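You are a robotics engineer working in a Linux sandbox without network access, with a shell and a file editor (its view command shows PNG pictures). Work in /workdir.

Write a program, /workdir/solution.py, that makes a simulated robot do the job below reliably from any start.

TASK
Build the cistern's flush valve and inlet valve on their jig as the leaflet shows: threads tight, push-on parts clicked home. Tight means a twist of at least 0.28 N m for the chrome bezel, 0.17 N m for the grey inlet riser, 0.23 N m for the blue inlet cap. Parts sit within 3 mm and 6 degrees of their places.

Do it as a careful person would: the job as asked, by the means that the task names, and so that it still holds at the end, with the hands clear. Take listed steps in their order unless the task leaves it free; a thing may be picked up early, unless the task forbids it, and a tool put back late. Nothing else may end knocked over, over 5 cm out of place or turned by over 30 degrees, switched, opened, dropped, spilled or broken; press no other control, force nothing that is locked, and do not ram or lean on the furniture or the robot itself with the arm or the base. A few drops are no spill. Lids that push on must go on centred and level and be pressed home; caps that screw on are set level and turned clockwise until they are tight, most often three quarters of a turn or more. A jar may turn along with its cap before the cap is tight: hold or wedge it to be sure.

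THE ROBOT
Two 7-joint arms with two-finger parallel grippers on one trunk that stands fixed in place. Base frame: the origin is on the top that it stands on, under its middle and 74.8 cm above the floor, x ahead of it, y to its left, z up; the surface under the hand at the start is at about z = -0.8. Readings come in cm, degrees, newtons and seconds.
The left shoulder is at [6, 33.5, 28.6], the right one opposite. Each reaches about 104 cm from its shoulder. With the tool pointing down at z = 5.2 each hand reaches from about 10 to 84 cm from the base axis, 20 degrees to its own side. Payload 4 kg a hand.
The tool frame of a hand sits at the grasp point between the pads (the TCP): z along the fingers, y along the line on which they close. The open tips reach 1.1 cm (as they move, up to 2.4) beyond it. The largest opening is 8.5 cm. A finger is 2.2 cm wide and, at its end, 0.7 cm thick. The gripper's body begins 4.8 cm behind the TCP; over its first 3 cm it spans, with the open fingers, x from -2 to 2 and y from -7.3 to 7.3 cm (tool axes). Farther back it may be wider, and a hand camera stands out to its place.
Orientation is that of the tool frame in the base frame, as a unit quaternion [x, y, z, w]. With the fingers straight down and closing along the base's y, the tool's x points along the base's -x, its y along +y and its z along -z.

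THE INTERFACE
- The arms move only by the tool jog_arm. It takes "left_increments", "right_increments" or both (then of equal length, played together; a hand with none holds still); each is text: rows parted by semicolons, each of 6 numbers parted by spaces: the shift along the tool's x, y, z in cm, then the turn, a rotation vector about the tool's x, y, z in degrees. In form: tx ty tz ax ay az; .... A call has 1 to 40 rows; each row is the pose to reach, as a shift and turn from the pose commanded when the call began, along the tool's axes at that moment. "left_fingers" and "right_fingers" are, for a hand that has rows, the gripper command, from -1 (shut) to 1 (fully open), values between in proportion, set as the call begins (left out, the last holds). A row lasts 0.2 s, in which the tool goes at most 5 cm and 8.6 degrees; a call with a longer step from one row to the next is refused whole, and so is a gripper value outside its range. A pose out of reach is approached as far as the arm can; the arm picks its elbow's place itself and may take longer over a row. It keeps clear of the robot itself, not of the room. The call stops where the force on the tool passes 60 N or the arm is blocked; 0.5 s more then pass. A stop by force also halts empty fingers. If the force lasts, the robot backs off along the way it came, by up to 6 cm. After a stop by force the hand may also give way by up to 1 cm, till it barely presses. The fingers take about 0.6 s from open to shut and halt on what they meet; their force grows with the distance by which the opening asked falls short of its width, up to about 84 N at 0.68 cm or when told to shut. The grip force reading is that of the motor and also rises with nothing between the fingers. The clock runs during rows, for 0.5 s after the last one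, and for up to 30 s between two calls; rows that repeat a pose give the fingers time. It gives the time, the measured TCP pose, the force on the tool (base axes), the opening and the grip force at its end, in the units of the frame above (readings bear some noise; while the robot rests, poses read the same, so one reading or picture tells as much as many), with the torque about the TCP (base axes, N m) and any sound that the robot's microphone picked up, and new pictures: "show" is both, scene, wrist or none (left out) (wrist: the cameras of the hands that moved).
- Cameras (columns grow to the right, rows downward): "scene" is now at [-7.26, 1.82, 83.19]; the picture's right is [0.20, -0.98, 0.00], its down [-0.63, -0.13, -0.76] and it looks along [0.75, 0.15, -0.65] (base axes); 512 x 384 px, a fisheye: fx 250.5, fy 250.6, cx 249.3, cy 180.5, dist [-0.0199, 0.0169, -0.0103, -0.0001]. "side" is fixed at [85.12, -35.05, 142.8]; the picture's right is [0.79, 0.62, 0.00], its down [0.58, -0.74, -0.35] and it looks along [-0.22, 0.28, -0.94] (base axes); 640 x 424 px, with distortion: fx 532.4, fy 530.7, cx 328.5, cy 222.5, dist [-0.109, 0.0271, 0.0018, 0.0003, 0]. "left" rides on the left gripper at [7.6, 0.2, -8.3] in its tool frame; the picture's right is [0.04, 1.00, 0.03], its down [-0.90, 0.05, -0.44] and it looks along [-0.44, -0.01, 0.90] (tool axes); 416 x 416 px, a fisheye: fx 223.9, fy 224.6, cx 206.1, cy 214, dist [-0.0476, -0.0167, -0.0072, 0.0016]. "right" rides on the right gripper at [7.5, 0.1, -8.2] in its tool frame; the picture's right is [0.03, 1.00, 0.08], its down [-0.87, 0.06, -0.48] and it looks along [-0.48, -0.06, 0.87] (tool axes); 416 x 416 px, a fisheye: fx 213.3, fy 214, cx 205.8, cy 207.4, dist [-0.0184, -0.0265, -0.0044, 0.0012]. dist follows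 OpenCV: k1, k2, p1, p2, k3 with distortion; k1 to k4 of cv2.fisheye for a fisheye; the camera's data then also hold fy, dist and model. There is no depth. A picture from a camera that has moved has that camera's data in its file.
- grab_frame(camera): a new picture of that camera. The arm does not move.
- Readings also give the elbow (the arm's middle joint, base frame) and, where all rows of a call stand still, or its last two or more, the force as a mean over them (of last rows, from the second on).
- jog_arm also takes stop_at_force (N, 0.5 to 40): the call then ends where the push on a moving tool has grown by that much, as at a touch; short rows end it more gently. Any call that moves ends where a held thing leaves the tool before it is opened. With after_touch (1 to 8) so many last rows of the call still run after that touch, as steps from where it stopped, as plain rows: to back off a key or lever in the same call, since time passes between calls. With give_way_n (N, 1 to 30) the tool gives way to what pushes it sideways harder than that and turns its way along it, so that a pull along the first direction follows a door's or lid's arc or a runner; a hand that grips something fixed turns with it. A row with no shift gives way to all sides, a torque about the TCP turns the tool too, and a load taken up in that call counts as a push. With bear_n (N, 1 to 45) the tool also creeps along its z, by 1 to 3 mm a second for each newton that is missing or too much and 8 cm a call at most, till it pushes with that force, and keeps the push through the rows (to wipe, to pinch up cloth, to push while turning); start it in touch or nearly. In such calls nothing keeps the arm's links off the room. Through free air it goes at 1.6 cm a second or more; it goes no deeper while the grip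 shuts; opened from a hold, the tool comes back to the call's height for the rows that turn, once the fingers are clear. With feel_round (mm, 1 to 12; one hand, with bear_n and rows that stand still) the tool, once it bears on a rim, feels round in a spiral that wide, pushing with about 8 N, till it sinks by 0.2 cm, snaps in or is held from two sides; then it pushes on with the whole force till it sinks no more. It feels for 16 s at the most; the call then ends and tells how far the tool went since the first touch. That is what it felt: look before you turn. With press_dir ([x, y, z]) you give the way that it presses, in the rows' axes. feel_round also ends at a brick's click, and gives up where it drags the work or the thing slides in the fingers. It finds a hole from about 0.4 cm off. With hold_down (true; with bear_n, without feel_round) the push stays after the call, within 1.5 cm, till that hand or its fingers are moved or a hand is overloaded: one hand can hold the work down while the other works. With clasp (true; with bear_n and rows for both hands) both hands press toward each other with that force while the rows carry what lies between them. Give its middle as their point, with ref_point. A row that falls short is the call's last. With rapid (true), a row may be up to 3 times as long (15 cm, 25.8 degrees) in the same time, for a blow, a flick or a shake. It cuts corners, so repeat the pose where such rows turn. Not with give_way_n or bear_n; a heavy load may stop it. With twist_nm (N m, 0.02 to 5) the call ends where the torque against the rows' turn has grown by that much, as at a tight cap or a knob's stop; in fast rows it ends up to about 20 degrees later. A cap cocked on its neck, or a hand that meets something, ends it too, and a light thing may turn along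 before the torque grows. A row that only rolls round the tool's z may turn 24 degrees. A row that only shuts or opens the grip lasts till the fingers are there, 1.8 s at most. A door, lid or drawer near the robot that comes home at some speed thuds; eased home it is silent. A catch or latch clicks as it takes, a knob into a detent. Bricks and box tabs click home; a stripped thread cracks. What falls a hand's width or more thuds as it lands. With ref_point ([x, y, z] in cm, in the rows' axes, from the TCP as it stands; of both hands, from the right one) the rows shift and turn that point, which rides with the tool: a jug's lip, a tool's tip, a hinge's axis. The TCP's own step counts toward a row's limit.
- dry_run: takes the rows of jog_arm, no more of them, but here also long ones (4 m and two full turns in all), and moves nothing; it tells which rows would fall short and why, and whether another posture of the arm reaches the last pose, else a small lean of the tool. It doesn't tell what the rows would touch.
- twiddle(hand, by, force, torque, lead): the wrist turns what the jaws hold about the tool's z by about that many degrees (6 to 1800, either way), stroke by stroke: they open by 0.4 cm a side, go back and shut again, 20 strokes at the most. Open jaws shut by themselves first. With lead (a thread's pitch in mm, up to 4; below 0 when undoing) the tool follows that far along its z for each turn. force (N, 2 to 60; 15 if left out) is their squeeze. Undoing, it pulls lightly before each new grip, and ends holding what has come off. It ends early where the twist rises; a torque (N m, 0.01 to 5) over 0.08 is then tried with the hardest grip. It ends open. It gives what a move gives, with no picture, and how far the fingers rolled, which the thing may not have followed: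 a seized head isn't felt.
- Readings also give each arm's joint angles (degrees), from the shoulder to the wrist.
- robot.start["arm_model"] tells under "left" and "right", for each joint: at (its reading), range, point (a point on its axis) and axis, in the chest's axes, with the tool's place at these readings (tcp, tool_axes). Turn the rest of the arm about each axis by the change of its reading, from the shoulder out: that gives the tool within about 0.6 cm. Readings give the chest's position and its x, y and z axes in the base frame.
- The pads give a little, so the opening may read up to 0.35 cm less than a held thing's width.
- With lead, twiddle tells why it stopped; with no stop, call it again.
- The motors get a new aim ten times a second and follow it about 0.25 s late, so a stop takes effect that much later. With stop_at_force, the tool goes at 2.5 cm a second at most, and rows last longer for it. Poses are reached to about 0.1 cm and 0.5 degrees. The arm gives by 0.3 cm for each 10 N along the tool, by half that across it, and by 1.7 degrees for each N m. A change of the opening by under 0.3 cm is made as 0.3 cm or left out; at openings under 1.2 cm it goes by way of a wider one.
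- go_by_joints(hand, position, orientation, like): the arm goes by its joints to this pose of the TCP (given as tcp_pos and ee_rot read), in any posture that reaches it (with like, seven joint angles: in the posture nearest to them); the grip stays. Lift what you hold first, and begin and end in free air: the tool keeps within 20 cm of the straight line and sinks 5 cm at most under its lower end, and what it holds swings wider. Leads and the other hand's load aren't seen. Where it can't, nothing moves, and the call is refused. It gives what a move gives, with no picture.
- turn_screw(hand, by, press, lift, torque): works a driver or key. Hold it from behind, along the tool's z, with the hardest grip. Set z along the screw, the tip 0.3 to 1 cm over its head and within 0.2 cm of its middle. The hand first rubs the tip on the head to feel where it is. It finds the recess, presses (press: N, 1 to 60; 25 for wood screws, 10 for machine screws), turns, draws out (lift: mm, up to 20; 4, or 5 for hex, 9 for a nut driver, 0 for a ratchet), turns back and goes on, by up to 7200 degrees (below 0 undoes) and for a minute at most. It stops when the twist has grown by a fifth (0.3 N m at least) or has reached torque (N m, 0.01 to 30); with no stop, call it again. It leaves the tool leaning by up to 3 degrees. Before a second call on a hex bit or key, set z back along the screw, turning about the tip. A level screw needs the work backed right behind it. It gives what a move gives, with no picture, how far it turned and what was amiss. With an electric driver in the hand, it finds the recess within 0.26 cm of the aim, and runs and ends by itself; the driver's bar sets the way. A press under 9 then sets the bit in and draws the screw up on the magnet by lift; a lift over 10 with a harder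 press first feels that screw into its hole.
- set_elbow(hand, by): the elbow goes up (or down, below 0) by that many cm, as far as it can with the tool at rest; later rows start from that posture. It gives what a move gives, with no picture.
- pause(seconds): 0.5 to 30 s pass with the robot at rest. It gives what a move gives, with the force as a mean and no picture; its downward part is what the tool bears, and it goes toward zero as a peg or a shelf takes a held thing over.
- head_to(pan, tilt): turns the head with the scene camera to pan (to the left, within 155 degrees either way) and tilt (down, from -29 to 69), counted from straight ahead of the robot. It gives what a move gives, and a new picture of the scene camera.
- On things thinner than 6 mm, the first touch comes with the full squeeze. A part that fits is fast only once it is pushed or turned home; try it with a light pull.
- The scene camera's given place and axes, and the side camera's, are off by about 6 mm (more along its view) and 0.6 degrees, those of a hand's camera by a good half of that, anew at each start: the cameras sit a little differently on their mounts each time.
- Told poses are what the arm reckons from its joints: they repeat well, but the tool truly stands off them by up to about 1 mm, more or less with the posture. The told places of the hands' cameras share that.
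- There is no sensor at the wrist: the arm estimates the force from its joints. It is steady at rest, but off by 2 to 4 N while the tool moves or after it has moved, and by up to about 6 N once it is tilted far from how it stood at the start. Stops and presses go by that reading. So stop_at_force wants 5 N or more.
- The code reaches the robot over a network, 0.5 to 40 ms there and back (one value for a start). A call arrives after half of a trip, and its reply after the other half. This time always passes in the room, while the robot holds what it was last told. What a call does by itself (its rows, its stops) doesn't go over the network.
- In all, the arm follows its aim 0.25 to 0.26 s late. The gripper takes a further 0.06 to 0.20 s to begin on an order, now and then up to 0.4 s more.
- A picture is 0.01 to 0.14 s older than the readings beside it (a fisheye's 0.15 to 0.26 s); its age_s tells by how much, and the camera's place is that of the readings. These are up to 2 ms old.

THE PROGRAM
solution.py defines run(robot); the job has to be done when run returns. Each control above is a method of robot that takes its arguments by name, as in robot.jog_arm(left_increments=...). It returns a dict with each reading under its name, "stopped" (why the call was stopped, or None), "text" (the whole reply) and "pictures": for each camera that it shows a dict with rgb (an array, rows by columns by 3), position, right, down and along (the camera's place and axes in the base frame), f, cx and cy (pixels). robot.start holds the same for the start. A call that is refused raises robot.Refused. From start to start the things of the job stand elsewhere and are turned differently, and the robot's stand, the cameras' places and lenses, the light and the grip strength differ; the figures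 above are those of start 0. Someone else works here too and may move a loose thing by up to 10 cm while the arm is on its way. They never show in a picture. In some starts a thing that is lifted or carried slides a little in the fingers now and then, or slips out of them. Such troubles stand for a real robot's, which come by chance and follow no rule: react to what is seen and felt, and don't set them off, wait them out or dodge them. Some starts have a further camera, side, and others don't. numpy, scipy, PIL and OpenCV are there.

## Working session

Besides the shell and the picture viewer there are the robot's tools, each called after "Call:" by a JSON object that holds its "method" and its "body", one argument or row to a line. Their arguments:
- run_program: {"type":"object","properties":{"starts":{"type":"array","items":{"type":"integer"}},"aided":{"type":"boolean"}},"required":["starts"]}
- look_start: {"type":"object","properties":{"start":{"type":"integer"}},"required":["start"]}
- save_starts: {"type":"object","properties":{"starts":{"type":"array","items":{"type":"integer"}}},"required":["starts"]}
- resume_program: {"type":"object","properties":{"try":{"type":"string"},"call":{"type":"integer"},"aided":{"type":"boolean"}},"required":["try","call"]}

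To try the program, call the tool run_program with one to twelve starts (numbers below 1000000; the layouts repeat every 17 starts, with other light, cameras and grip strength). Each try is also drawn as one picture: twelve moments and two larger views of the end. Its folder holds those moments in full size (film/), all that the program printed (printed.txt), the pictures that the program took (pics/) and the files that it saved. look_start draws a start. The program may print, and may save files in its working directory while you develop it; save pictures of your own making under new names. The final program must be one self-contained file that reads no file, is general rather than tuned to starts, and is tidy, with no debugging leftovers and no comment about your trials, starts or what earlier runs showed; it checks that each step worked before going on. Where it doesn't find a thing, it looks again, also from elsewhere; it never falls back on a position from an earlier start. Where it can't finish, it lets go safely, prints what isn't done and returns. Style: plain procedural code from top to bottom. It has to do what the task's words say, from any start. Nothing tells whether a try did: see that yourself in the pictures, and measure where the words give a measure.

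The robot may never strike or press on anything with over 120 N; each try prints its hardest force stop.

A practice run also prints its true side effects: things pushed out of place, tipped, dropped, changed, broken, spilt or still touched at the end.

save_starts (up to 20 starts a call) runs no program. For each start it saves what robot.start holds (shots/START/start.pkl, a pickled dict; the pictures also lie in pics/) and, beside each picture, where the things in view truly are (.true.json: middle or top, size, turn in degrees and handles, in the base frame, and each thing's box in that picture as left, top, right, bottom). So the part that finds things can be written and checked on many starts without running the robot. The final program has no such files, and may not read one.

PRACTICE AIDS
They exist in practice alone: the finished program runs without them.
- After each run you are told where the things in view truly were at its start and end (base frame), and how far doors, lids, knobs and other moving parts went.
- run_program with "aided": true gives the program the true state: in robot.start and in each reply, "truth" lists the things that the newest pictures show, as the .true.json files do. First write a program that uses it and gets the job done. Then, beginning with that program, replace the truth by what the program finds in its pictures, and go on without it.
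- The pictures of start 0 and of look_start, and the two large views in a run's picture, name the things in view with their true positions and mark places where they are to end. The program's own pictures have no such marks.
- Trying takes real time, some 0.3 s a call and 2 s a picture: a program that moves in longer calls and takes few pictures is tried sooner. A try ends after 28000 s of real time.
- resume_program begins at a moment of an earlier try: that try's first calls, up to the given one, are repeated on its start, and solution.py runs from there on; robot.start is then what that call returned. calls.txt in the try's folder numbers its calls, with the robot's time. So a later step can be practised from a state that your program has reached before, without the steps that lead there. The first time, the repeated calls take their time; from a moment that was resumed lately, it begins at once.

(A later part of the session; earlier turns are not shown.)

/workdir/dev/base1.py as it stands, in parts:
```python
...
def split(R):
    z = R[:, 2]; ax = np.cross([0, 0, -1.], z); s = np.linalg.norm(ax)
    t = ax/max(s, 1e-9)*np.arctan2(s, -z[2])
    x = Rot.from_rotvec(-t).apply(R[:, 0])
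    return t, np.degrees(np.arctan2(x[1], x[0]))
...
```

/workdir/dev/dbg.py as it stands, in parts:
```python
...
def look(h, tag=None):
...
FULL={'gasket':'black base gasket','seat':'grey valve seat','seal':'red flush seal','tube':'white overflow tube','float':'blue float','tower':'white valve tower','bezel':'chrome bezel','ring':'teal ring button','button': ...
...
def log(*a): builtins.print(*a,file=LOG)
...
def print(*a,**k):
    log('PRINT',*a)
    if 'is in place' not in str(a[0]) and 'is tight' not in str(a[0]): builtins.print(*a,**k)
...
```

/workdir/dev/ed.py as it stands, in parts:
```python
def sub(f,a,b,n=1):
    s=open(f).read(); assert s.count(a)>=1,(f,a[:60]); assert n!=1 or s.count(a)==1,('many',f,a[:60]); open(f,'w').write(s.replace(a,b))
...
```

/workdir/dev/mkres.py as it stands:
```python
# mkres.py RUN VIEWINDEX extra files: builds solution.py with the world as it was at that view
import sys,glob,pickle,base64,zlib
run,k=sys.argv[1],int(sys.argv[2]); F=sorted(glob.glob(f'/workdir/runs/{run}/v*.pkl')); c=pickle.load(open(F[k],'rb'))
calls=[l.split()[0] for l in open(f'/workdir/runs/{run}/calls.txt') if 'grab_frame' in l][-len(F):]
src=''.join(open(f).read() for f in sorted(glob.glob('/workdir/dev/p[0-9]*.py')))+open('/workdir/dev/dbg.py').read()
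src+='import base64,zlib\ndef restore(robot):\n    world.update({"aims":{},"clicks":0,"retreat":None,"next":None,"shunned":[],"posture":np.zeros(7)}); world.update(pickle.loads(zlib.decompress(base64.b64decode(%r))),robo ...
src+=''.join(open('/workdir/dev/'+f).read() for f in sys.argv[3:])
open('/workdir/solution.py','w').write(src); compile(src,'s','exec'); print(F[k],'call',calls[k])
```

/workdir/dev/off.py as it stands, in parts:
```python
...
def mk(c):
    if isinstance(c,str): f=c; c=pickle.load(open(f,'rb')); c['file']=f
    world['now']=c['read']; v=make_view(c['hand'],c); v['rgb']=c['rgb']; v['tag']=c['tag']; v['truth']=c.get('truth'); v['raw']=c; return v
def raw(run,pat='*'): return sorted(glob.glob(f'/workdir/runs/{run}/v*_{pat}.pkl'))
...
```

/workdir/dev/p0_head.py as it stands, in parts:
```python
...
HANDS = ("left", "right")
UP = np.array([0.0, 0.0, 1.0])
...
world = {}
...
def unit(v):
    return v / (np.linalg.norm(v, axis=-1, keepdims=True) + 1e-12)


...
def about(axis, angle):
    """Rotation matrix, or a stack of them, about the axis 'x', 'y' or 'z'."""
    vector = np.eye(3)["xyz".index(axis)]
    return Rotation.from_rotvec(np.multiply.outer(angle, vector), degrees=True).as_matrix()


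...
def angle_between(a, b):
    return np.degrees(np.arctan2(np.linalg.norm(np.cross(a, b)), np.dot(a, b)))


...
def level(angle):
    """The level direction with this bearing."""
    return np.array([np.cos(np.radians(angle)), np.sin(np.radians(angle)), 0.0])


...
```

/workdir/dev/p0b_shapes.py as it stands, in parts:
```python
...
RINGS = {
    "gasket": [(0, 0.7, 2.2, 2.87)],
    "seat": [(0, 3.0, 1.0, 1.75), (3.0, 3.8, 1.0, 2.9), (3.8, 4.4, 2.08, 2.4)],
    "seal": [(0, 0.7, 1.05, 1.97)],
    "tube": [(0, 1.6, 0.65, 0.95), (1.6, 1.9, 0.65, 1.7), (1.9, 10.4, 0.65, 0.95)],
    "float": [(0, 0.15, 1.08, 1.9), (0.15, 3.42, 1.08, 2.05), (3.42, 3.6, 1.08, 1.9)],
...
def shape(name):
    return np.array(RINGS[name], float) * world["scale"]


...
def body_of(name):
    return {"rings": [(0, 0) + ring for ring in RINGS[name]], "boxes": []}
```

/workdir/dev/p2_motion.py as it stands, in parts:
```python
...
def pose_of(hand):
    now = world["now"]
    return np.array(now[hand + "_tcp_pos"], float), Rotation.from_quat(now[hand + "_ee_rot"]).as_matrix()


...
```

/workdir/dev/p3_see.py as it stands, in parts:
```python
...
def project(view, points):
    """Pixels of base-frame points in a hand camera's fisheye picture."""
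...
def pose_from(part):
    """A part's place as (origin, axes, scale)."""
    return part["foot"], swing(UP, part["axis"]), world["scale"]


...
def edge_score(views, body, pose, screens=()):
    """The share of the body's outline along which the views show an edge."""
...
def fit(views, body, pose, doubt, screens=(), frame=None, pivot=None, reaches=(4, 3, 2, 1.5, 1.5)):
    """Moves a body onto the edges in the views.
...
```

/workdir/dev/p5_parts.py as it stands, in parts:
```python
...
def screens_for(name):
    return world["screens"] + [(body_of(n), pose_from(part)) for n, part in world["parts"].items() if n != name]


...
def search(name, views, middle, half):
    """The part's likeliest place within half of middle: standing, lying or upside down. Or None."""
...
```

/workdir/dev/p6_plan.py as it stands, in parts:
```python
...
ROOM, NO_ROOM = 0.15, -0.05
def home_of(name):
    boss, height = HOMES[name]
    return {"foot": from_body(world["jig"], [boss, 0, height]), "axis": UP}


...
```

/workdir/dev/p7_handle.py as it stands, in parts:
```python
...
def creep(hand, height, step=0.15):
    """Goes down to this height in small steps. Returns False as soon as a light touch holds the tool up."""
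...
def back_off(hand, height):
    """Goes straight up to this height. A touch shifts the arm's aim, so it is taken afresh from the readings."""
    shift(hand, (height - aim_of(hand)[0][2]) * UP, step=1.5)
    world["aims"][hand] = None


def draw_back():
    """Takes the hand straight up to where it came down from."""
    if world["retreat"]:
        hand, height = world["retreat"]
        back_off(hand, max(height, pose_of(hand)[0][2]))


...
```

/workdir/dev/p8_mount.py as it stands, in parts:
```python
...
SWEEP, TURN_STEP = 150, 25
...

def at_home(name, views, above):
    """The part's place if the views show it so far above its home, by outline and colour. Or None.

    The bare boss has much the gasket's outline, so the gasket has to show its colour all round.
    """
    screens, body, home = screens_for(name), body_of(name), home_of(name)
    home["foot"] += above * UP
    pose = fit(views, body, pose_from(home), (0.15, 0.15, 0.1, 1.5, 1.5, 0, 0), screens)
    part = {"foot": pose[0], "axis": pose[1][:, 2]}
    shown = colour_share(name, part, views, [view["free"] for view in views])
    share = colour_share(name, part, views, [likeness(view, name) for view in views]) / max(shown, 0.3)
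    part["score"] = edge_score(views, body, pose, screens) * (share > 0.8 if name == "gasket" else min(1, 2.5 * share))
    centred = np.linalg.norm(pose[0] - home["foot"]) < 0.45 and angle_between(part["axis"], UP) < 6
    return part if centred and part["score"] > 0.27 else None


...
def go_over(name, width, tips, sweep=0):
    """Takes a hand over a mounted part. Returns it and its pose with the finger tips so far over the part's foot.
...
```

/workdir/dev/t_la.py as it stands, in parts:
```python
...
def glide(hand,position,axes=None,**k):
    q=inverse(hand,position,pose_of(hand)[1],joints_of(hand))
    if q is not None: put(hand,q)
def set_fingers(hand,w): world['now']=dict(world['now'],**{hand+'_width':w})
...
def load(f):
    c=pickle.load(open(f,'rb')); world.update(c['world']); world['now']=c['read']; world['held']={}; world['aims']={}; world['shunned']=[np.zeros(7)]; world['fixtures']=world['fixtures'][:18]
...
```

```bash
cd /workdir/runs; d=040_start1008; sed -n '321,488p' $d/log.txt | grep -B1 back_off | grep creep | cut -c26-140 | sed -n '1,8p'; echo ...; sed -n '530,610p' $d/log.txt | grep -B1 -E "back_off|home" | grep -E "creep|home" | cut -c1-140 | tail -12; cat /workdir/dev/t_ah.py; cat /workdir/dev/ed.py
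```

```text
 t509 r [ 49.41 -13.75  18.24] d[ 0.04 -0.07  8.26] F [-0.3  1.5  3. ] Tz0.01 w 4.0 58.9 e[ 5  3 16]  
 t512 r [ 49.31 -13.81  18.2 ] d[-0.07 -0.13  8.22] F [-1.4  1.1  3.7] Tz0.07 w 4.0 58.9 e[ 7  1 21]  
 t517 r [ 49.56 -13.72  18.15] d[ 0.18 -0.04  8.17] F [-1.5  0.7  3. ] Tz-0.02 w 4.0 58.1 e[ 8  3 25]  
 t522 r [ 49.36 -13.96  17.76] d[-0.01 -0.28  7.78] F [-0.7  0.8  3. ] Tz0.16 w 3.96 57.1 e[ 3 -6 28]  
 t526 r [ 49.25 -13.6   17.68] d[-0.12  0.09  7.7 ] F [-1.5  1.5  2.5] Tz0.10 w 3.96 56.9 e[-2  9 20]  
 t529 r [ 49.45 -13.79  17.74] d[ 0.07 -0.11  7.76] F [-1.6  1.6  1.7] Tz0.01 w 3.96 56.7 e[ 0  8 26]  
 t532 r [ 49.43 -13.65  17.8 ] d[0.05 0.03 7.82] F [-1.5  2.   3.6] Tz-0.01 w 3.96 57.2 e[ 3  1 32]  
 t536 r [ 49.26 -13.93  17.75] d[-0.11 -0.24  7.77] F [-0.8  2.   4.9] Tz0.13 w 3.96 56.4 e[ 5  1 27]  
...
 home float [-0.09  0.09  0.  ] score 0.20
   creep<<genexpr><insert t702 r [ 49.37 -13.49  18.01] d[-0.07  0.09  8.05] F [-1.1  0.4  2.8] Tz0.03 w 3.96 59.9 e[ 4  4 24]  
   creep<<genexpr><insert t706 r [ 49.3  -13.6   17.96] d[-0.14 -0.02  8.  ] F [-0.9  0.8  3.4] Tz0.06 w 3.96 59.9 e[ 6  2 19]  
   creep<<genexpr><insert t710 r [ 49.43 -13.32  17.93] d[-0.01  0.27  7.97] F [-1.7  2.   6.1] Tz-0.17 w 3.96 59.6 e[ 1 12 46]  
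   creep<<genexpr><insert t713 r [ 49.36 -13.62  17.97] d[-0.08 -0.04  8.01] F [-1.4  1.5  1.9] Tz-0.06 w 3.96 59.7 e[ 0  3 14]  
   creep<<genexpr><insert t717 r [ 49.32 -13.5   17.94] d[-0.11  0.07  7.98] F [-0.4  0.7  2.3] Tz0.18 w 3.96 60.1 e[11  0 17]  
   creep<<genexpr><insert t720 r [ 49.45 -13.55  17.97] d[0.01 0.03 8.01] F [-1.7  0.6  0.1] Tz0.01 w 3.96 59.8 e[ 0  1 14]  
   creep<<genexpr><insert t747 r [ 49.39 -13.43   9.81] d[-0.05  0.12 -0.15] F [-0.8 -0.9  3.3] Tz0.04 w 3.96 59.6 e[ 9 -2 20]  
 at_home float NO
# t_ah.py name runs... : at_home on the views after release
exec(open('/workdir/dev/off.py').read())
name=sys.argv[1]; ims=[]
for run in sys.argv[2:]:
    for f in raw(run,'putin-'+name):
        c=pickle.load(open(f,'rb'))
        if c['world']['held']: continue
        world.update(c['world']); v=mk(c); views=[v]
        screens, body, home = screens_for(name), body_of(name), home_of(name)
        home["foot"] += proud(name) * UP
        pose = fit(views, body, pose_from(home), (0.15, 0.15, 0.1, 1.5, 1.5, 0, 0), screens)
        part = {"foot": pose[0], "axis": pose[1][:, 2]}
        share = colour_share(name, part, views, [likeness(view, name) for view in views])
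        print(run,pose[0]-home['foot'],part['axis']*57,'share %.2f edge %.2f'%(share,edge_score(views, body, pose, screens)), bool(at_home(name,views)))
        ims.append(label(overlay(v,[(body,pose)],size=240,half=40,screens=screens),run))
tile(ims,5,'/tmp/t.png')
def sub(f,a,b,n=1):
    s=open(f).read(); assert s.count(a)>=1,(f,a[:60]); assert n!=1 or s.count(a)==1,('many',f,a[:60]); open(f,'w').write(s.replace(a,b))
def fn(f,name,new):
    import re
    s=open(f).read(); m=re.search(r'^def %s\(.*?(?=^\S|\Z)'%name,s[:],re.S|re.M); i=s.index('def %s('%name) if s.startswith('def %s('%name) else s.index('\ndef %s('%name)+1
    m=re.search(r'^\S',s[i+1:].split('\n',1)[1],re.M); j=len(s) if not m else i+1+len(s[i+1:].split('\n',1)[0])+1+m.start()
    open(f,'w').write(s[:i]+(new.strip('\n')+'\n\n\n' if new else '')+s[j:])
```

```bash
cd /workdir/dev; export OMP_NUM_THREADS=1 OPENBLAS_NUM_THREADS=1; grep -n "^def " off.py; sed -n '/^def mk/,/^def /p' off.py | head -12; python3 -c "
import json; print(json.load(open('/workdir/runs/055_start1045/pics/449_right.json')))" | cut -c1-700
cat > t_tube.py <<'E'
exec(open('/workdir/dev/off.py').read())
def sight_tube(views):
    home, body = home_of("tube"), body_of("tube")
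    body["rings"] += [(0, 0, low + 1.9, high + 1.9, inner, outer) for low, high, inner, outer in RINGS["float"]]
    pivot, screens = home["foot"] + shape("tube")[0, 1] * UP, world["screens"] + [(body_of("seat"), pose_from(home_of("seat")))]
    body["rings"] = body["rings"][2:]
    axes = [UP] + [unit(UP + slope * level(way)) for slope in (0.07, 0.14, 0.21) for way in range(0, 360, 30)]
    poses = [fit(views, body, pose_from({"foot": pivot - shape("tube")[0, 1] * axis, "axis": axis}),
                 (0.1, 0.1, 0.05, 2, 2, 0, 0), screens, pivot=pivot) for axis in axes]
    sc=[edge_score(views, body, pose, screens) for pose in poses]
    pose = poses[int(np.argmax(sc))]
    return pose, max(sc), sc[0], body
import time
for run in sys.argv[1:]:
    for f in raw(run,'putin-float'):
        c=pickle.load(open(f,'rb'))
        if c['world']['held']: continue
        world.update(c['world']); v=mk(c); t=time.time()
        pose,s,s0,body=sight_tube([v])
        print(run,pose[0]-home_of('tube')['foot'],pose[1][:2,2]*57,'lean %.1f score %.2f (upright %.2f) %.1fs'%(angle_between(pose[1][:,2],UP),s,s0,time.time()-t))
E
python3 t_tube.py $(cd ../runs; ls -d 040_* 044_* 053_* 056_*) | sed 's/_start//'
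```

```text
9:def reset():
15:def mk(c):
18:def raw(run,pat='*'): return sorted(glob.glob(f'/workdir/runs/{run}/v*_{pat}.pkl'))
19:def overlay(v,items,size=300,half=None,screens=(),g=0.65):
28:def label(m,s):
30:def circle_stats(items,body,xy=False,screens=()):
56:def true_part(t,name):
61:def load10(i):
67:def true_bench(T):
72:def load_survey(run):
def mk(c):
    if isinstance(c,str): f=c; c=pickle.load(open(f,'rb')); c['file']=f
    world['now']=c['read']; v=make_view(c['hand'],c); v['rgb']=c['rgb']; v['tag']=c['tag']; v['truth']=c.get('truth'); v['raw']=c; return v
def raw(run,pat='*'): return sorted(glob.glob(f'/workdir/runs/{run}/v*_{pat}.pkl'))
{'position': [59.28, 6.88, 22.73], 'right': [0.657, -0.7539, -0.0106], 'down': [-0.6492, -0.5727, 0.5006], 'along': [-0.3835, -0.3219, -0.8657], 'f': 211.9, 'cx': 205.9, 'cy': 200.6, 'fy': 212.5, 'dist': [-0.0318, -0.0163, -0.0068, 0.0015], 'model': 'fisheye', 'age_s': 0.183}
0401003 [-0.11  0.08  0.02] [ 0.41 -0.03] lean 0.4 score 0.59 (upright 0.59) 0.6s
0401005 [0.   0.05 0.01] [-0.53  0.15] lean 0.6 score 0.62 (upright 0.62) 0.6s
0401006 [-0.08  0.08  0.03] [-0.11 -0.23] lean 0.3 score 0.62 (upright 0.62) 0.6s
0401008 [-0.13 -0.14  0.03] [1.4  7.76] lean 8.0 score 0.53 (upright 0.14) 0.6s
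0401009 [0.01 0.   0.01] [-0.16  0.08] lean 0.2 score 0.60 (upright 0.60) 0.5s
0401010 [-0.18  0.05  0.02] [1.11 0.34] lean 1.2 score 0.67 (upright 0.67) 0.6s
0401011 [-0.11  0.02  0.01] [0.12 0.22] lean 0.2 score 0.64 (upright 0.64) 0.6s
0401012 [0.04 0.11 0.02] [-0.02 -0.19] lean 0.2 score 0.66 (upright 0.66) 0.6s
0401013 [-0.01 -0.12  0.02] [0.57 1.06] lean 1.2 score 0.72 (upright 0.72) 0.6s
0401014 [0.05 0.07 0.02] [-1.15  1.51] lean 1.9 score 0.59 (upright 0.58) 0.5s
0441015 [ 0.05 -0.08  0.02] [-0.3   0.26] lean 0.4 score 0.68 (upright 0.68) 0.6s
0441016 [-0.05 -0.04  0.02] [ 0.07 -0.32] lean 0.3 score 0.70 (upright 0.70) 0.5s
0441017 [0.02 0.09 0.02] [-0.14 -0.17] lean 0.2 score 0.66 (upright 0.66) 0.6s
0441018 [ 0.01 -0.02  0.02] [0.21 0.27] lean 0.3 score 0.65 (upright 0.65) 0.6s
0441019 [-0.02  0.08  0.01] [-0.11  0.28] lean 0.3 score 0.57 (upright 0.57) 0.6s
0441020 [0.   0.06 0.03] [-0.03 -0.97] lean 1.0 score 0.69 (upright 0.69) 0.6s
0441021 [-0.01 -0.1   0.01] [ 0.61 -0.06] lean 0.6 score 0.63 (upright 0.63) 0.6s
0441022 [-0.07 -0.07  0.03] [0.02 0.4 ] lean 0.4 score 0.64 (upright 0.64) 0.6s
0441023 [-0.11  0.03  0.02] [ 0.61 -0.6 ] lean 0.9 score 0.66 (upright 0.66) 0.6s
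0441024 [-0.03  0.08  0.02] [0.16 0.12] lean 0.2 score 0.53 (upright 0.53) 0.6s
0441025 [ 0.03 -0.09  0.01] [-0.44  0.9 ] lean 1.0 score 0.62 (upright 0.62) 0.5s
0441026 [ 0.06 -0.12  0.02] [-0.89 -0.  ] lean 0.9 score 0.62 (upright 0.62) 0.6s
0531027 [-0.12 -0.05  0.02] [0.28 0.31] lean 0.4 score 0.65 (upright 0.65) 0.6s
0531028 [-0.18  0.    0.02] [0.54 0.09] lean 0.6 score 0.65 (upright 0.65) 0.6s
0531029 [0.05 0.16 0.02] [-0.57 -0.57] lean 0.8 score 0.67 (upright 0.67) 0.6s
0531030 [-0.15  0.03  0.03] [ 0.45 -0.82] lean 0.9 score 0.64 (upright 0.64) 0.6s
0531031 [-0.12  0.11  0.02] [ 0.57 -0.55] lean 0.8 score 0.65 (upright 0.65) 0.6s
0531032 [ 0.01 -0.06  0.01] [0.54 0.07] lean 0.6 score 0.66 (upright 0.66) 0.6s
0531033 [-0.08 -0.    0.01] [0.32 0.35] lean 0.5 score 0.65 (upright 0.65) 0.6s
0531034 [-0.03  0.16  0.01] [-0.73 -0.3 ] lean 0.8 score 0.62 (upright 0.62) 0.5s
0531035 [-0.01 -0.02  0.02] [-0.14 -0.28] lean 0.3 score 0.64 (upright 0.64) 0.5s
0531036 [-0.05  0.11  0.02] [-0.71 -0.56] lean 0.9 score 0.63 (upright 0.63) 0.5s
0531037 [-0.1   0.07  0.02] [ 0.71 -0.18] lean 0.7 score 0.65 (upright 0.65) 0.5s
0531038 [-0.   -0.08  0.02] [-0.    0.15] lean 0.1 score 0.61 (upright 0.61) 0.5s
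0561044 [-0.09  0.05  0.01] [-0.15 -0.37] lean 0.4 score 0.68 (upright 0.68) 0.5s
0561045 [-0.1   0.08  0.02] [ 0.52 -0.05] lean 0.5 score 0.62 (upright 0.62) 0.6s
0561049 [-0.05 -0.15  0.03] [0.73 0.51] lean 0.9 score 0.72 (upright 0.72) 0.6s
```

```bash
cd /workdir/dev; python3 - <<'E'
from ed import *
f='p8_mount.py'
sub(f,'''def at_home(name, views, above):''','''def sight_tube(views, with_float):
    """The mounted tube's place. It stands loose on the soft seal, so it may lean."""
    flange, body = RINGS["tube"][1], body_of("tube")
    rider = [(0, 0, low + flange[1], high + flange[1], inner, outer) for low, high, inner, outer in RINGS["float"]]
    body["rings"] = body["rings"][2:] + (rider if with_float else body["rings"][1:2])
    stub, screens = flange[0] * world["scale"], world["screens"]
    pivot = home_of("tube")["foot"] + stub * UP
    axes = [UP] + [unit(UP + slope * level(way)) for slope in (0.07, 0.14, 0.21) for way in range(0, 360, 30)]
    poses = [fit(views, body, pose_from({"foot": pivot - stub * axis, "axis": axis}), (0.1, 0.1, 0.05, 2, 2, 0, 0),
                 screens, pivot=pivot) for axis in axes]
    foot, frame, _ = max(poses, key=lambda pose: edge_score(views, body, pose, screens))
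    return {"foot": foot, "axis": frame[:, 2]}


def at_home(name, views, above):''')
sub(f,'''    The bare boss has much the gasket's outline, so the gasket has to show its colour all round.
    """
    screens, body, home = screens_for(name), body_of(name), home_of(name)
''','''    The float's home leans with the tube.
    The bare boss has much the gasket's outline, so the gasket has to show its colour all round.
    """
    screens, body, home = screens_for(name), body_of(name), home_of(name)
    if name == "float":
        home = sight_tube(views, True)
        home["foot"] += shape("tube")[1, 1] * home["axis"]
''')
sub(f,'''angle_between(part["axis"], UP) < 6
''','''angle_between(part["axis"], home["axis"]) < 6
''')
E
cat > r10.py <<'E'
def check(hand):
    v=look(hand,'check'); t=sight_tube([v],True)
    print('lean %.1f'%angle_between(t['axis'],UP),t['axis'][:2]*57,t['foot']-home_of('tube')['foot'],[(n,v['truth'][FULL[n]]['centre'],v['truth'][FULL[n]].get('tilt'),v['truth'][FULL[n]].get('foot_top_z')) for n in ('tube','seal') if FULL[n] in v['truth']])
    return t
def run(robot):
    restore(robot); world['room']=ROOM; world['next']='float'; world['aims']={}
    h=min(HANDS,key=lambda h:pose_of(h)[0][2]); world['retreat']=(h,22.0)
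    print('at_home',at_home('float',[look(h)],0.0))
    world['parts']['float']=home_of('float'); world['mounted'].append('float'); draw_back()
    width=2*shape('tube')[-1,3]
    for lift in (0.0,0.7,2.2):
        hand,position,axes=go_over('tube',width,7.0*world['scale'],SWEEP)
        tube=check(hand)
        axes=max(about("z",-np.arange(SWEEP))@axes,key=lambda way:abs(way[:,1]@tube['axis']))
        glide(hand,position,axes,step=1.5)
        for w in (width+2,width+1,width-1): set_fingers(hand,w)
        if lift:
            glide(hand,position+lift*UP,step=0.4); look(hand,'lifted')
            creep(hand,position[2]-0.6)
            print('ended',pose_of(hand)[0]-position)
            back_off(hand,pose_of(hand)[0][2])
        set_fingers(hand,width+0.6); set_fingers(hand,8.5)
        draw_back()
    check(hand)
E
sed -n 406,409p ../runs/055_start1045/calls.txt; python3 mkres.py 056_start1045 47 r10.py
```

```text
406 632.6 s pause
407 632.6 s grab_frame
408 634.0 s jog_arm
409 634.9 s jog_arm
/workdir/runs/056_start1045/v047_putin-float.pkl call 355
```

Call:
{"method": "resume_program", "body": {
  "try": "055_start1045",
  "call": 408,
  "aided": true
}}

```text
start 1045: the program ran to its end; ended at 722 s after 78 calls; force stops 0; side effects: none; picture: runs/057_start1045/film.png
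truly, at the start (base frame, cm): black base gasket middle [55.9, -11.6, -0.1]; red flush seal middle [43.3, -14.5, -0.1]; white overflow tube middle [14.5, -10.5, 4.5], turned 115.0 degrees; blue float middle [27.8, 16.9, 1.2], turned -158.0 degrees; green centre button middle [59.0, 9.8, 1.9], turned -89.0 degrees; black float cup middle [65.3, 14.0, 1.4], turned -139.0 degrees; yellow inlet filter middle [78.2, -3.3, 1.1], turned -149.0 degrees; orange diaphragm middle [81.2, -7.9, -0.1], turned -127.0 degrees; grey valve seat middle [62.9, -8.6, 1.6], turned -167.0 degrees; white valve tower middle [21.4, -14.1, 2.3], turned 163.0 degrees; chrome bezel middle [11.8, -3.0, 0.5], turned 50.0 degrees; teal ring button middle [73.0, -4.8, 0.2], turned -135.0 degrees; grey inlet riser middle [80.2, 11.4, 7.7], turned -1.0 degrees; blue inlet cap middle [70.4, 6.1, 1.1], turned 7.0 degrees; leaflet middle [57.5, 29.7, 13.7], turned 0.0 degrees
truly, at the end (base frame, cm): black base gasket middle [53.7, 1.1, 3.1]; red flush seal middle [53.7, 1.1, 4.1]; white overflow tube middle [53.6, 1.2, 8.1], turned 96.0 degrees; blue float middle [53.7, 1.2, 6.8], turned 6.0 degrees; green centre button middle [59.0, 9.8, 1.9], turned -89.0 degrees; black float cup middle [65.3, 14.0, 1.4], turned -139.0 degrees; yellow inlet filter middle [78.2, -3.3, 1.1], turned -149.0 degrees; orange diaphragm middle [81.2, -7.9, -0.1], turned -127.0 degrees; grey valve seat middle [53.7, 1.1, 2.9], turned 157.0 degrees; white valve tower middle [21.4, -14.1, 2.3], turned 163.0 degrees; chrome bezel middle [11.8, -3.0, 0.5], turned 50.0 degrees; teal ring button middle [73.0, -4.8, 0.2], turned -135.0 degrees; grey inlet riser middle [80.2, 11.4, 7.7], turned -1.0 degrees; blue inlet cap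 middle [70.4, 6.1, 1.1], turned 7.0 degrees; leaflet middle [57.5, 29.7, 13.7], turned 0.0 degrees
at_home {'foot': array([53.63,  1.33,  5.4 ]), 'axis': array([-0.12,  0.2 ,  0.97]), 'score': np.float64(0.28100476253460127)}
lean 12.7 [-6.74 10.52] [ 0.05 -0.23  0.03] [('tube', [53.1, 1.9, 8.8], 12, [3.5, 14.1]), ('seal', [53.7, 1.3, 5.0], None, None)]
lean 10.7 [-0.16 10.58] [-0.09 -0.22  0.03] [('tube', [53.6, 1.9, 8.8], 10, [3.6, 14.0]), ('seal', [53.7, 1.3, 4.9], None, None)]
ended [ 0.03  0.01 -0.6 ]
lean 9.6 [3.86 8.73] [-0.01 -0.13  0.01] [('tube', [54.1, 1.7, 8.1], 9, [2.8, 13.3]), ('seal', [53.7, 1.2, 4.1], None, None)]
ended [ 0.1  -0.01  0.05]
lean 0.7 [0.7  0.21] [ 0.04  0.04 -0.  ] [('tube', [53.6, 1.2, 8.1], 2, [3.1, 13.1]), ('seal', [53.7, 1.1, 4.1], None, None)]
```

```bash
cd /workdir/dev; export OMP_NUM_THREADS=1 OPENBLAS_NUM_THREADS=1; cat > zs.py <<'E'
# zs.py RUN [idx..]: zooms on the seal in each view
exec(open('/workdir/dev/off.py').read())
F=raw(sys.argv[1]); ims=[]
for f in ([F[int(i)] for i in sys.argv[2:]] or F):
    c=pickle.load(open(f,'rb')); world.update(c['world']); v=mk(c)
    p=home_of('seal')['foot']+0.7*UP; x,y=project(v,p[None])[0]; r=int(4.2*v['focal'][0]/np.linalg.norm(v['eye']-p))
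    im=cv2.getRectSubPix(c['rgb'],(2*r,2*r),(x,y)); im=(255*(im/255.)**0.7).astype(np.uint8)
    im=cv2.resize(im[...,::-1],(330,330),interpolation=cv2.INTER_CUBIC); cv2.putText(im,f.split('/')[-1][:-4],(5,20),0,0.6,(0,255,255),2); ims.append(im)
while len(ims)%4: ims.append(ims[0]*0)
cv2.imwrite('/tmp/t.png',np.vstack([np.hstack(ims[i:i+4]) for i in range(0,len(ims),4)]))
E
python3 zs.py 057_start1045; grep -E "set_fingers|creep|glide|PRINT" ../runs/057_start1045/log.txt | cut -c1-125 | sed -n '6,34p'
```

```text
   set_fingers<_run_code t650 r [53.6   1.14 12.7 ]  F [ 2.4  1.5 -0.2] Tz0.09 w 2.83 0.1 e[ 3 -2 -1]  
   set_fingers<_run_code t651 r [53.6   1.14 12.7 ]  F [ 2.5  1.5 -0.2] Tz0.10 w 1.89 58.2 e[ 3 -2 -1]  
   set_fingers<_run_code t652 r [53.6   1.14 12.69]  F [ 2.5  1.5 -0.3] Tz0.09 w 2.44 0.0 e[ 3 -2 -2]  
   set_fingers<_run_code t653 r [53.61  1.13 12.69]  F [ 2.5  1.4 -0.2] Tz0.10 w 8.48 0.1 e[ 4 -3 -2]  
   set_fingers<go_over t656 r [53.59  1.19 19.46]  F [ 1.7  0.2 -0.1] Tz-0.04 w 8.48 0.1 e[ 1  5 -4]  
PRINT lean 10.7 [-0.16 10.58] [-0.09 -0.22  0.03] [('tube', [53.6, 1.9, 8.8], 10, [3.6, 14.0]), ('seal', [53.7, 1.3, 4.9], No
   glide t666 r [53.7   1.25 12.71]  F [ 2.3  1.5 -0.8] Tz0.02 w 8.48 0.1 e[1 2 0]  
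   set_fingers<_run_code t668 r [53.72  1.23 12.73]  F [ 2.3  1.5 -0.7] Tz0.00 w 3.83 0.0 e[3 0 2]  
   set_fingers<_run_code t669 r [53.72  1.23 12.73]  F [ 2.3  1.5 -0.7] Tz0.00 w 2.83 0.1 e[3 0 2]  
   set_fingers<_run_code t670 r [53.71  1.23 12.73]  F [ 2.3  1.4 -0.6] Tz0.00 w 1.89 60.0 e[2 0 2]  
   glide t671 r [53.71  1.22 13.39]  F [ 3.   2.  -1.3] Tz-0.04 w 1.89 60.1 e[ 2 -1 -2]  
   creep t673 r [53.68  1.25 13.24]  F [ 2.8  2.2 -1.3] Tz-0.02 w 1.89 59.7 e[-1  2 -2]  
   creep t674 r [53.68  1.25 13.1 ]  F [ 3.5  1.  -0.8] Tz0.04 w 1.89 60.5 e[-1  2 -1]  
   creep t674 r [53.68  1.23 12.98]  F [ 3.4  1.4 -0.9] Tz0.06 w 1.89 59.2 e[-1  0  2]  
   creep t675 r [53.67  1.21 12.84]  F [ 2.8  1.8 -0.7] Tz0.04 w 1.89 59.6 e[-2 -2  3]  
   creep t676 r [53.67  1.23 12.69]  F [ 2.5  1.2 -1.7] Tz0.16 w 1.89 59.9 e[-2  0  3]  
   creep t676 r [53.7   1.24 12.49]  F [ 1.6  2.1 -1.2] Tz0.14 w 1.89 59.7 e[ 1  1 -2]  
   creep t677 r [53.71  1.25 12.37]  F [ 1.5  2.4 -0.7] Tz0.10 w 1.89 59.5 e[2 2 1]  
   creep t678 r [53.69  1.24 12.26]  F [ 2.1  1.5 -0.5] Tz0.09 w 1.89 59.4 e[0 1 5]  
   creep t679 r [53.72  1.24 12.11]  F [1.7 1.6 0.3] Tz0.08 w 1.89 59.6 e[3 1 0]  
PRINT ended [ 0.03  0.01 -0.6 ]
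   set_fingers<_run_code t680 r [53.72  1.24 12.14]  F [1.4 1.9 0.5] Tz0.10 w 2.44 0.1 e[0 0 0]  
   set_fingers<_run_code t682 r [53.72  1.24 12.13]  F [1.4 1.9 0.4] Tz0.10 w 8.52 0.1 e[ 0  0 -1]  
   set_fingers<go_over t685 r [53.65  1.25 19.44]  F [1.5 1.2 0. ] Tz-0.04 w 8.52 0.1 e[-1  4 -1]  
PRINT lean 9.6 [3.86 8.73] [-0.01 -0.13  0.01] [('tube', [54.1, 1.7, 8.1], 9, [2.8, 13.3]), ('seal', [53.7, 1.2, 4.1], None, 
   glide t698 r [53.71  1.17 12.71]  F [1.5 2.  0.9] Tz0.04 w 8.52 0.1 e[ 4 -1  0]  
   set_fingers<_run_code t699 r [53.71  1.16 12.71]  F [ 2.8  1.3 -0.1] Tz0.14 w 3.83 0.1 e[ 4 -2  0]  
   set_fingers<_run_code t700 r [53.71  1.16 12.7 ]  F [ 2.8  1.3 -0.1] Tz0.13 w 2.83 0.1 e[ 4 -2 -1]  
   set_fingers<_run_code t701 r [53.72  1.16 12.71]  F [2.7 1.9 0.2] Tz0.14 w 1.89 70.5 e[ 5 -2  0]  
```

View /tmp/t.png

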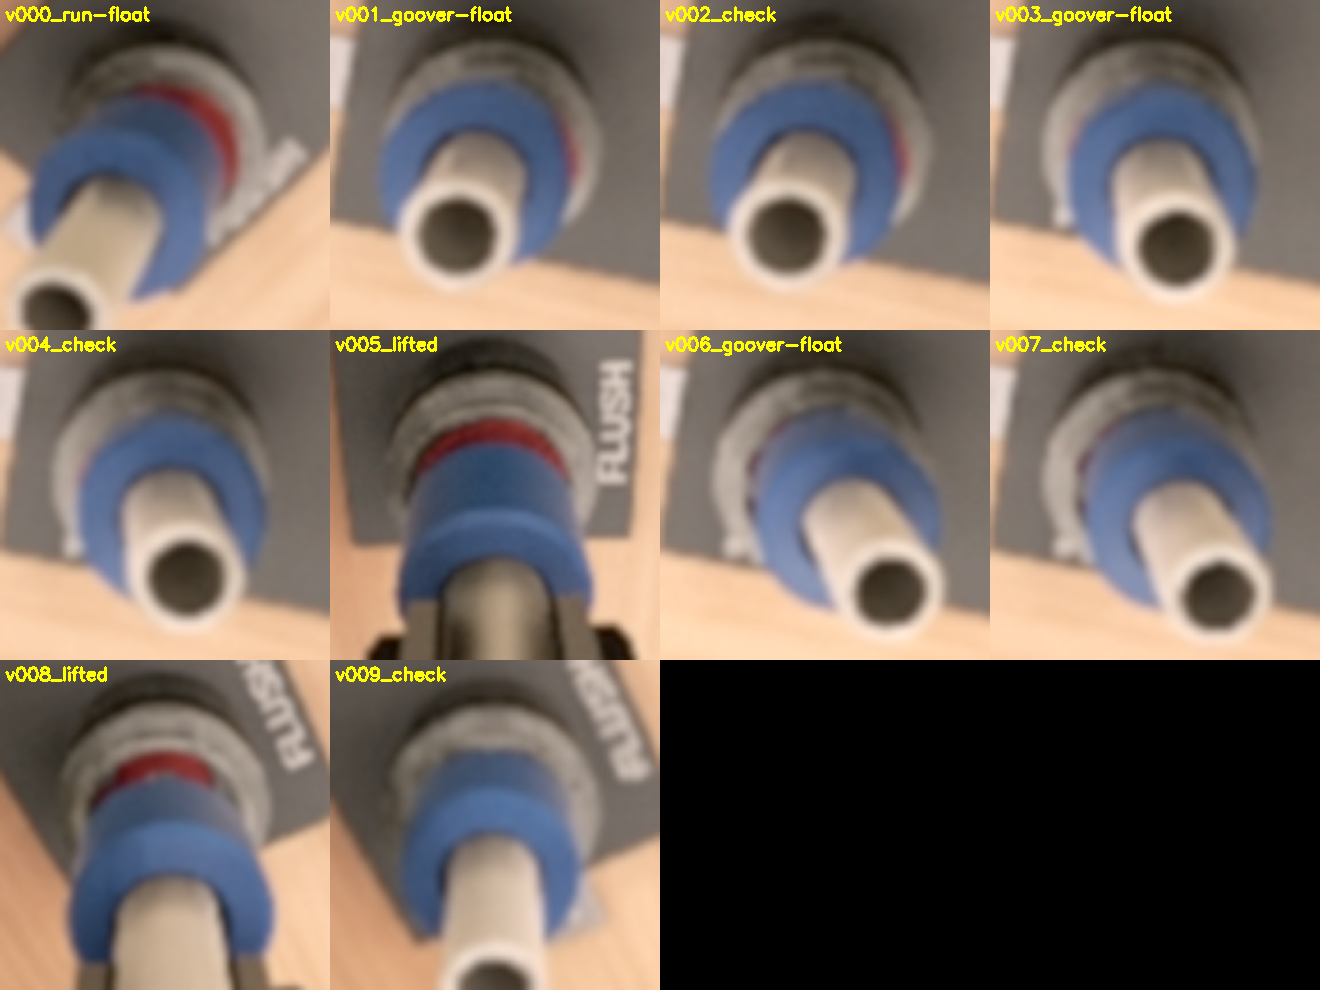

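```bash
cd /workdir/runs; python3 - <<'E'
import glob,re
for d in sorted(glob.glob('040_*')+glob.glob('044_*')+glob.glob('053_*')+glob.glob('056_*')):
    L=open(d+'/log.txt').read().split('\n'); out=[]
    for n in ('tube','float'):
        idx=[i for i,l in enumerate(L) if l.startswith(' home '+n)]
        if not idx: continue
        i=idx[-1]; j=next((k for k in range(i,len(L)) if 'back_off<put_in' in L[k]),None)
        if j is None: continue
        m=re.search(r'd\[(.*?)\] F \[(.*?)\].*e\[(.*?)\]',L[j-1]); tries=sum('back_off<insert' in l for l in L[i:j])
        out.append('%s z%s e%s r%d'%(n[0],m.group(1).split()[2],m.group(3).split()[2],tries))
    print(d[-4:],' '.join(out),end=' | ')
E
```

```text
1003 t z0.01 e21 r0 f z0.11 e16 r0 | 1004  | 1005 t z-0.01 e19 r0 f z0.09 e14 r0 | 1006 t z0.08 e28 r0 f z0.1 e15 r0 | 1007  | 1008 t z0.01 e21 r0 f z-0.15 e20 r6 | 1009 t z0.01 e21 r0 f z-0.13 e22 r0 | 1010 t z-0.18 e19 r0 f z0.01 e21 r0 | 1011 t z-0.05 e32 r0 f z0.09 e14 r0 | 1012 t z-0.01 e21 r0 f z0.11 e16 r0 | 1013 t z-0.04 e36 r0 f z0.09 e14 r0 | 1014 t z0.04 e24 r0 f z0.11 e16 r0 | 1015 t z-0.02 e23 r0 f z-0.04 e16 r0 | 1016 t z-0.06 e17 r0 f z0.03 e23 r0 | 1017 t z-0.01 e19 r0 f z0.1 e15 r0 | 1018 t z0.01 e21 r0 f z0.09 e14 r0 | 1019 t z-0.07 e15 r0 f z0.12 e17 r0 | 1020 t z-0.19 e16 r0 f z0.05 e25 r0 | 1021 t z-0.03 e23 r0 f z0.04 e24 r0 | 1022 t z-0.01 e19 r0 f z0.09 e14 r0 | 1023 t z0.02 e22 r2 f z0.09 e14 r0 | 1024 t z0. e20 r0 f z0.06 e26 r1 | 1025 t z-0.01 e18 r0 f z0.11 e16 r0 | 1026 t z-0.03 e17 r0 f z0.11 e16 r0 | 1027 t z-0.05 e32 r1 f z0.08 e13 r0 | 1028 t z-0.08 e15 r0 f z0.07 e27 r0 | 1029 t z-0. e22 r0 f z0.1 e15 r0 | 1030 t z-0.06 e34 r0 f z0.02 e22 r0 | 1031 t z0.02 e22 r0 f z0.07 e27 r0 | 1032 t z-0.05 e19 r0 f z0.09 e14 r0 | 1033 t z0.09 e32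 r0 f z0.11 e16 r0 | 1034 t z0. e20 r0 f z0.11 e16 r0 | 1035 t z-0.01 e19 r0 f z0.13 e18 r0 | 1036 t z-0.03 e19 r0 f z0.1 e15 r0 | 1037 t z-0.03 e16 r0 f z0.1 e15 r0 | 1038 t z-0.09 e17 r0 f z0.09 e14 r0 | 1044 t z-0.04 e18 r0 f z0.02 e37 r0 | 1045 t z-0.05 e17 r0 f z0.13 e17 r0 | 1049 t z-0.02 e23 r0 f z0.06 e26 r0 | 
```

```bash
cd /workdir/dev; python3 - <<'E'
from ed import *
sub('r10.py','for lift in (0.0,0.7,2.2):','for lift in (0.7,1.4,2.4):')
sub('r10.py','creep(hand,position[2]-0.6)','creep(hand,position[2])')
sub('r10.py',"        tube=check(hand)\n","        tube=check(hand)\n        if angle_between(tube['axis'],UP)<2.5: break\n")
E
python3 mkres.py 056_start1045 47 r10.py
```

```text
/workdir/runs/056_start1045/v047_putin-float.pkl call 355
```

Call:
{"method": "resume_program", "body": {
  "try": "055_start1045",
  "call": 408,
  "aided": true
}}

```text
start 1045: the program ran to its end; ended at 670 s after 33 calls; force stops 0; side effects: none; picture: runs/058_start1045/film.png
truly, at the start (base frame, cm): black base gasket middle [55.9, -11.6, -0.1]; red flush seal middle [43.3, -14.5, -0.1]; white overflow tube middle [14.5, -10.5, 4.5], turned 115.0 degrees; blue float middle [27.8, 16.9, 1.2], turned -158.0 degrees; green centre button middle [59.0, 9.8, 1.9], turned -89.0 degrees; black float cup middle [65.3, 14.0, 1.4], turned -139.0 degrees; yellow inlet filter middle [78.2, -3.3, 1.1], turned -149.0 degrees; orange diaphragm middle [81.2, -7.9, -0.1], turned -127.0 degrees; grey valve seat middle [62.9, -8.6, 1.6], turned -167.0 degrees; white valve tower middle [21.4, -14.1, 2.3], turned 163.0 degrees; chrome bezel middle [11.8, -3.0, 0.5], turned 50.0 degrees; teal ring button middle [73.0, -4.8, 0.2], turned -135.0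 degrees; grey inlet riser middle [80.2, 11.4, 7.7], turned -1.0 degrees; blue inlet cap middle [70.4, 6.1, 1.1], turned 7.0 degrees; leaflet middle [57.5, 29.7, 13.7], turned 0.0 degrees
truly, at the end (base frame, cm): black base gasket middle [53.7, 1.1, 3.1]; white overflow tube middle [53.7, 1.1, 8.6], turned 98.0 degrees; blue float middle [53.6, 1.1, 7.2], turned 31.0 degrees; green centre button middle [59.0, 9.8, 1.9], turned -89.0 degrees; black float cup middle [65.3, 14.0, 1.4], turned -139.0 degrees; yellow inlet filter middle [78.2, -3.3, 1.1], turned -149.0 degrees; orange diaphragm middle [81.2, -7.9, -0.1], turned -127.0 degrees; grey valve seat middle [53.7, 1.1, 2.9], turned 157.0 degrees; white valve tower middle [21.4, -14.1, 2.3], turned 163.0 degrees; chrome bezel middle [11.8, -3.0, 0.5], turned 50.0 degrees; teal ring button middle [73.0, -4.8, 0.2], turned -135.0 degrees; grey inlet riser middle [80.2, 11.4, 7.7], turned -1.0 degrees; blue inlet cap middle [70.4, 6.1, 1.1], turned 7.0 degrees; leaflet middle [57.5, 29.7, 13.7], turned 0.0 degrees
at_home {'foot': array([53.64,  1.35,  5.4 ]), 'axis': array([-0.12,  0.21,  0.97]), 'score': np.float64(0.2917420916749912)}
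lean 12.8 [-7.19 10.36] [ 0.14 -0.2   0.04] [('tube', [53.1, 1.9, 8.8], 12, [3.5, 14.1])]
ended [ 0.02  0.02 -0.01]
lean 0.1 [-0.06 -0.07] [-0.07  0.    0.01] [('tube', [53.7, 1.1, 8.6], 0, [3.6, 13.5])]
lean 0.1 [-0.06 -0.06] [-0.07  0.01  0.01] [('tube', [53.7, 1.1, 8.6], 0, [3.6, 13.5])]
```

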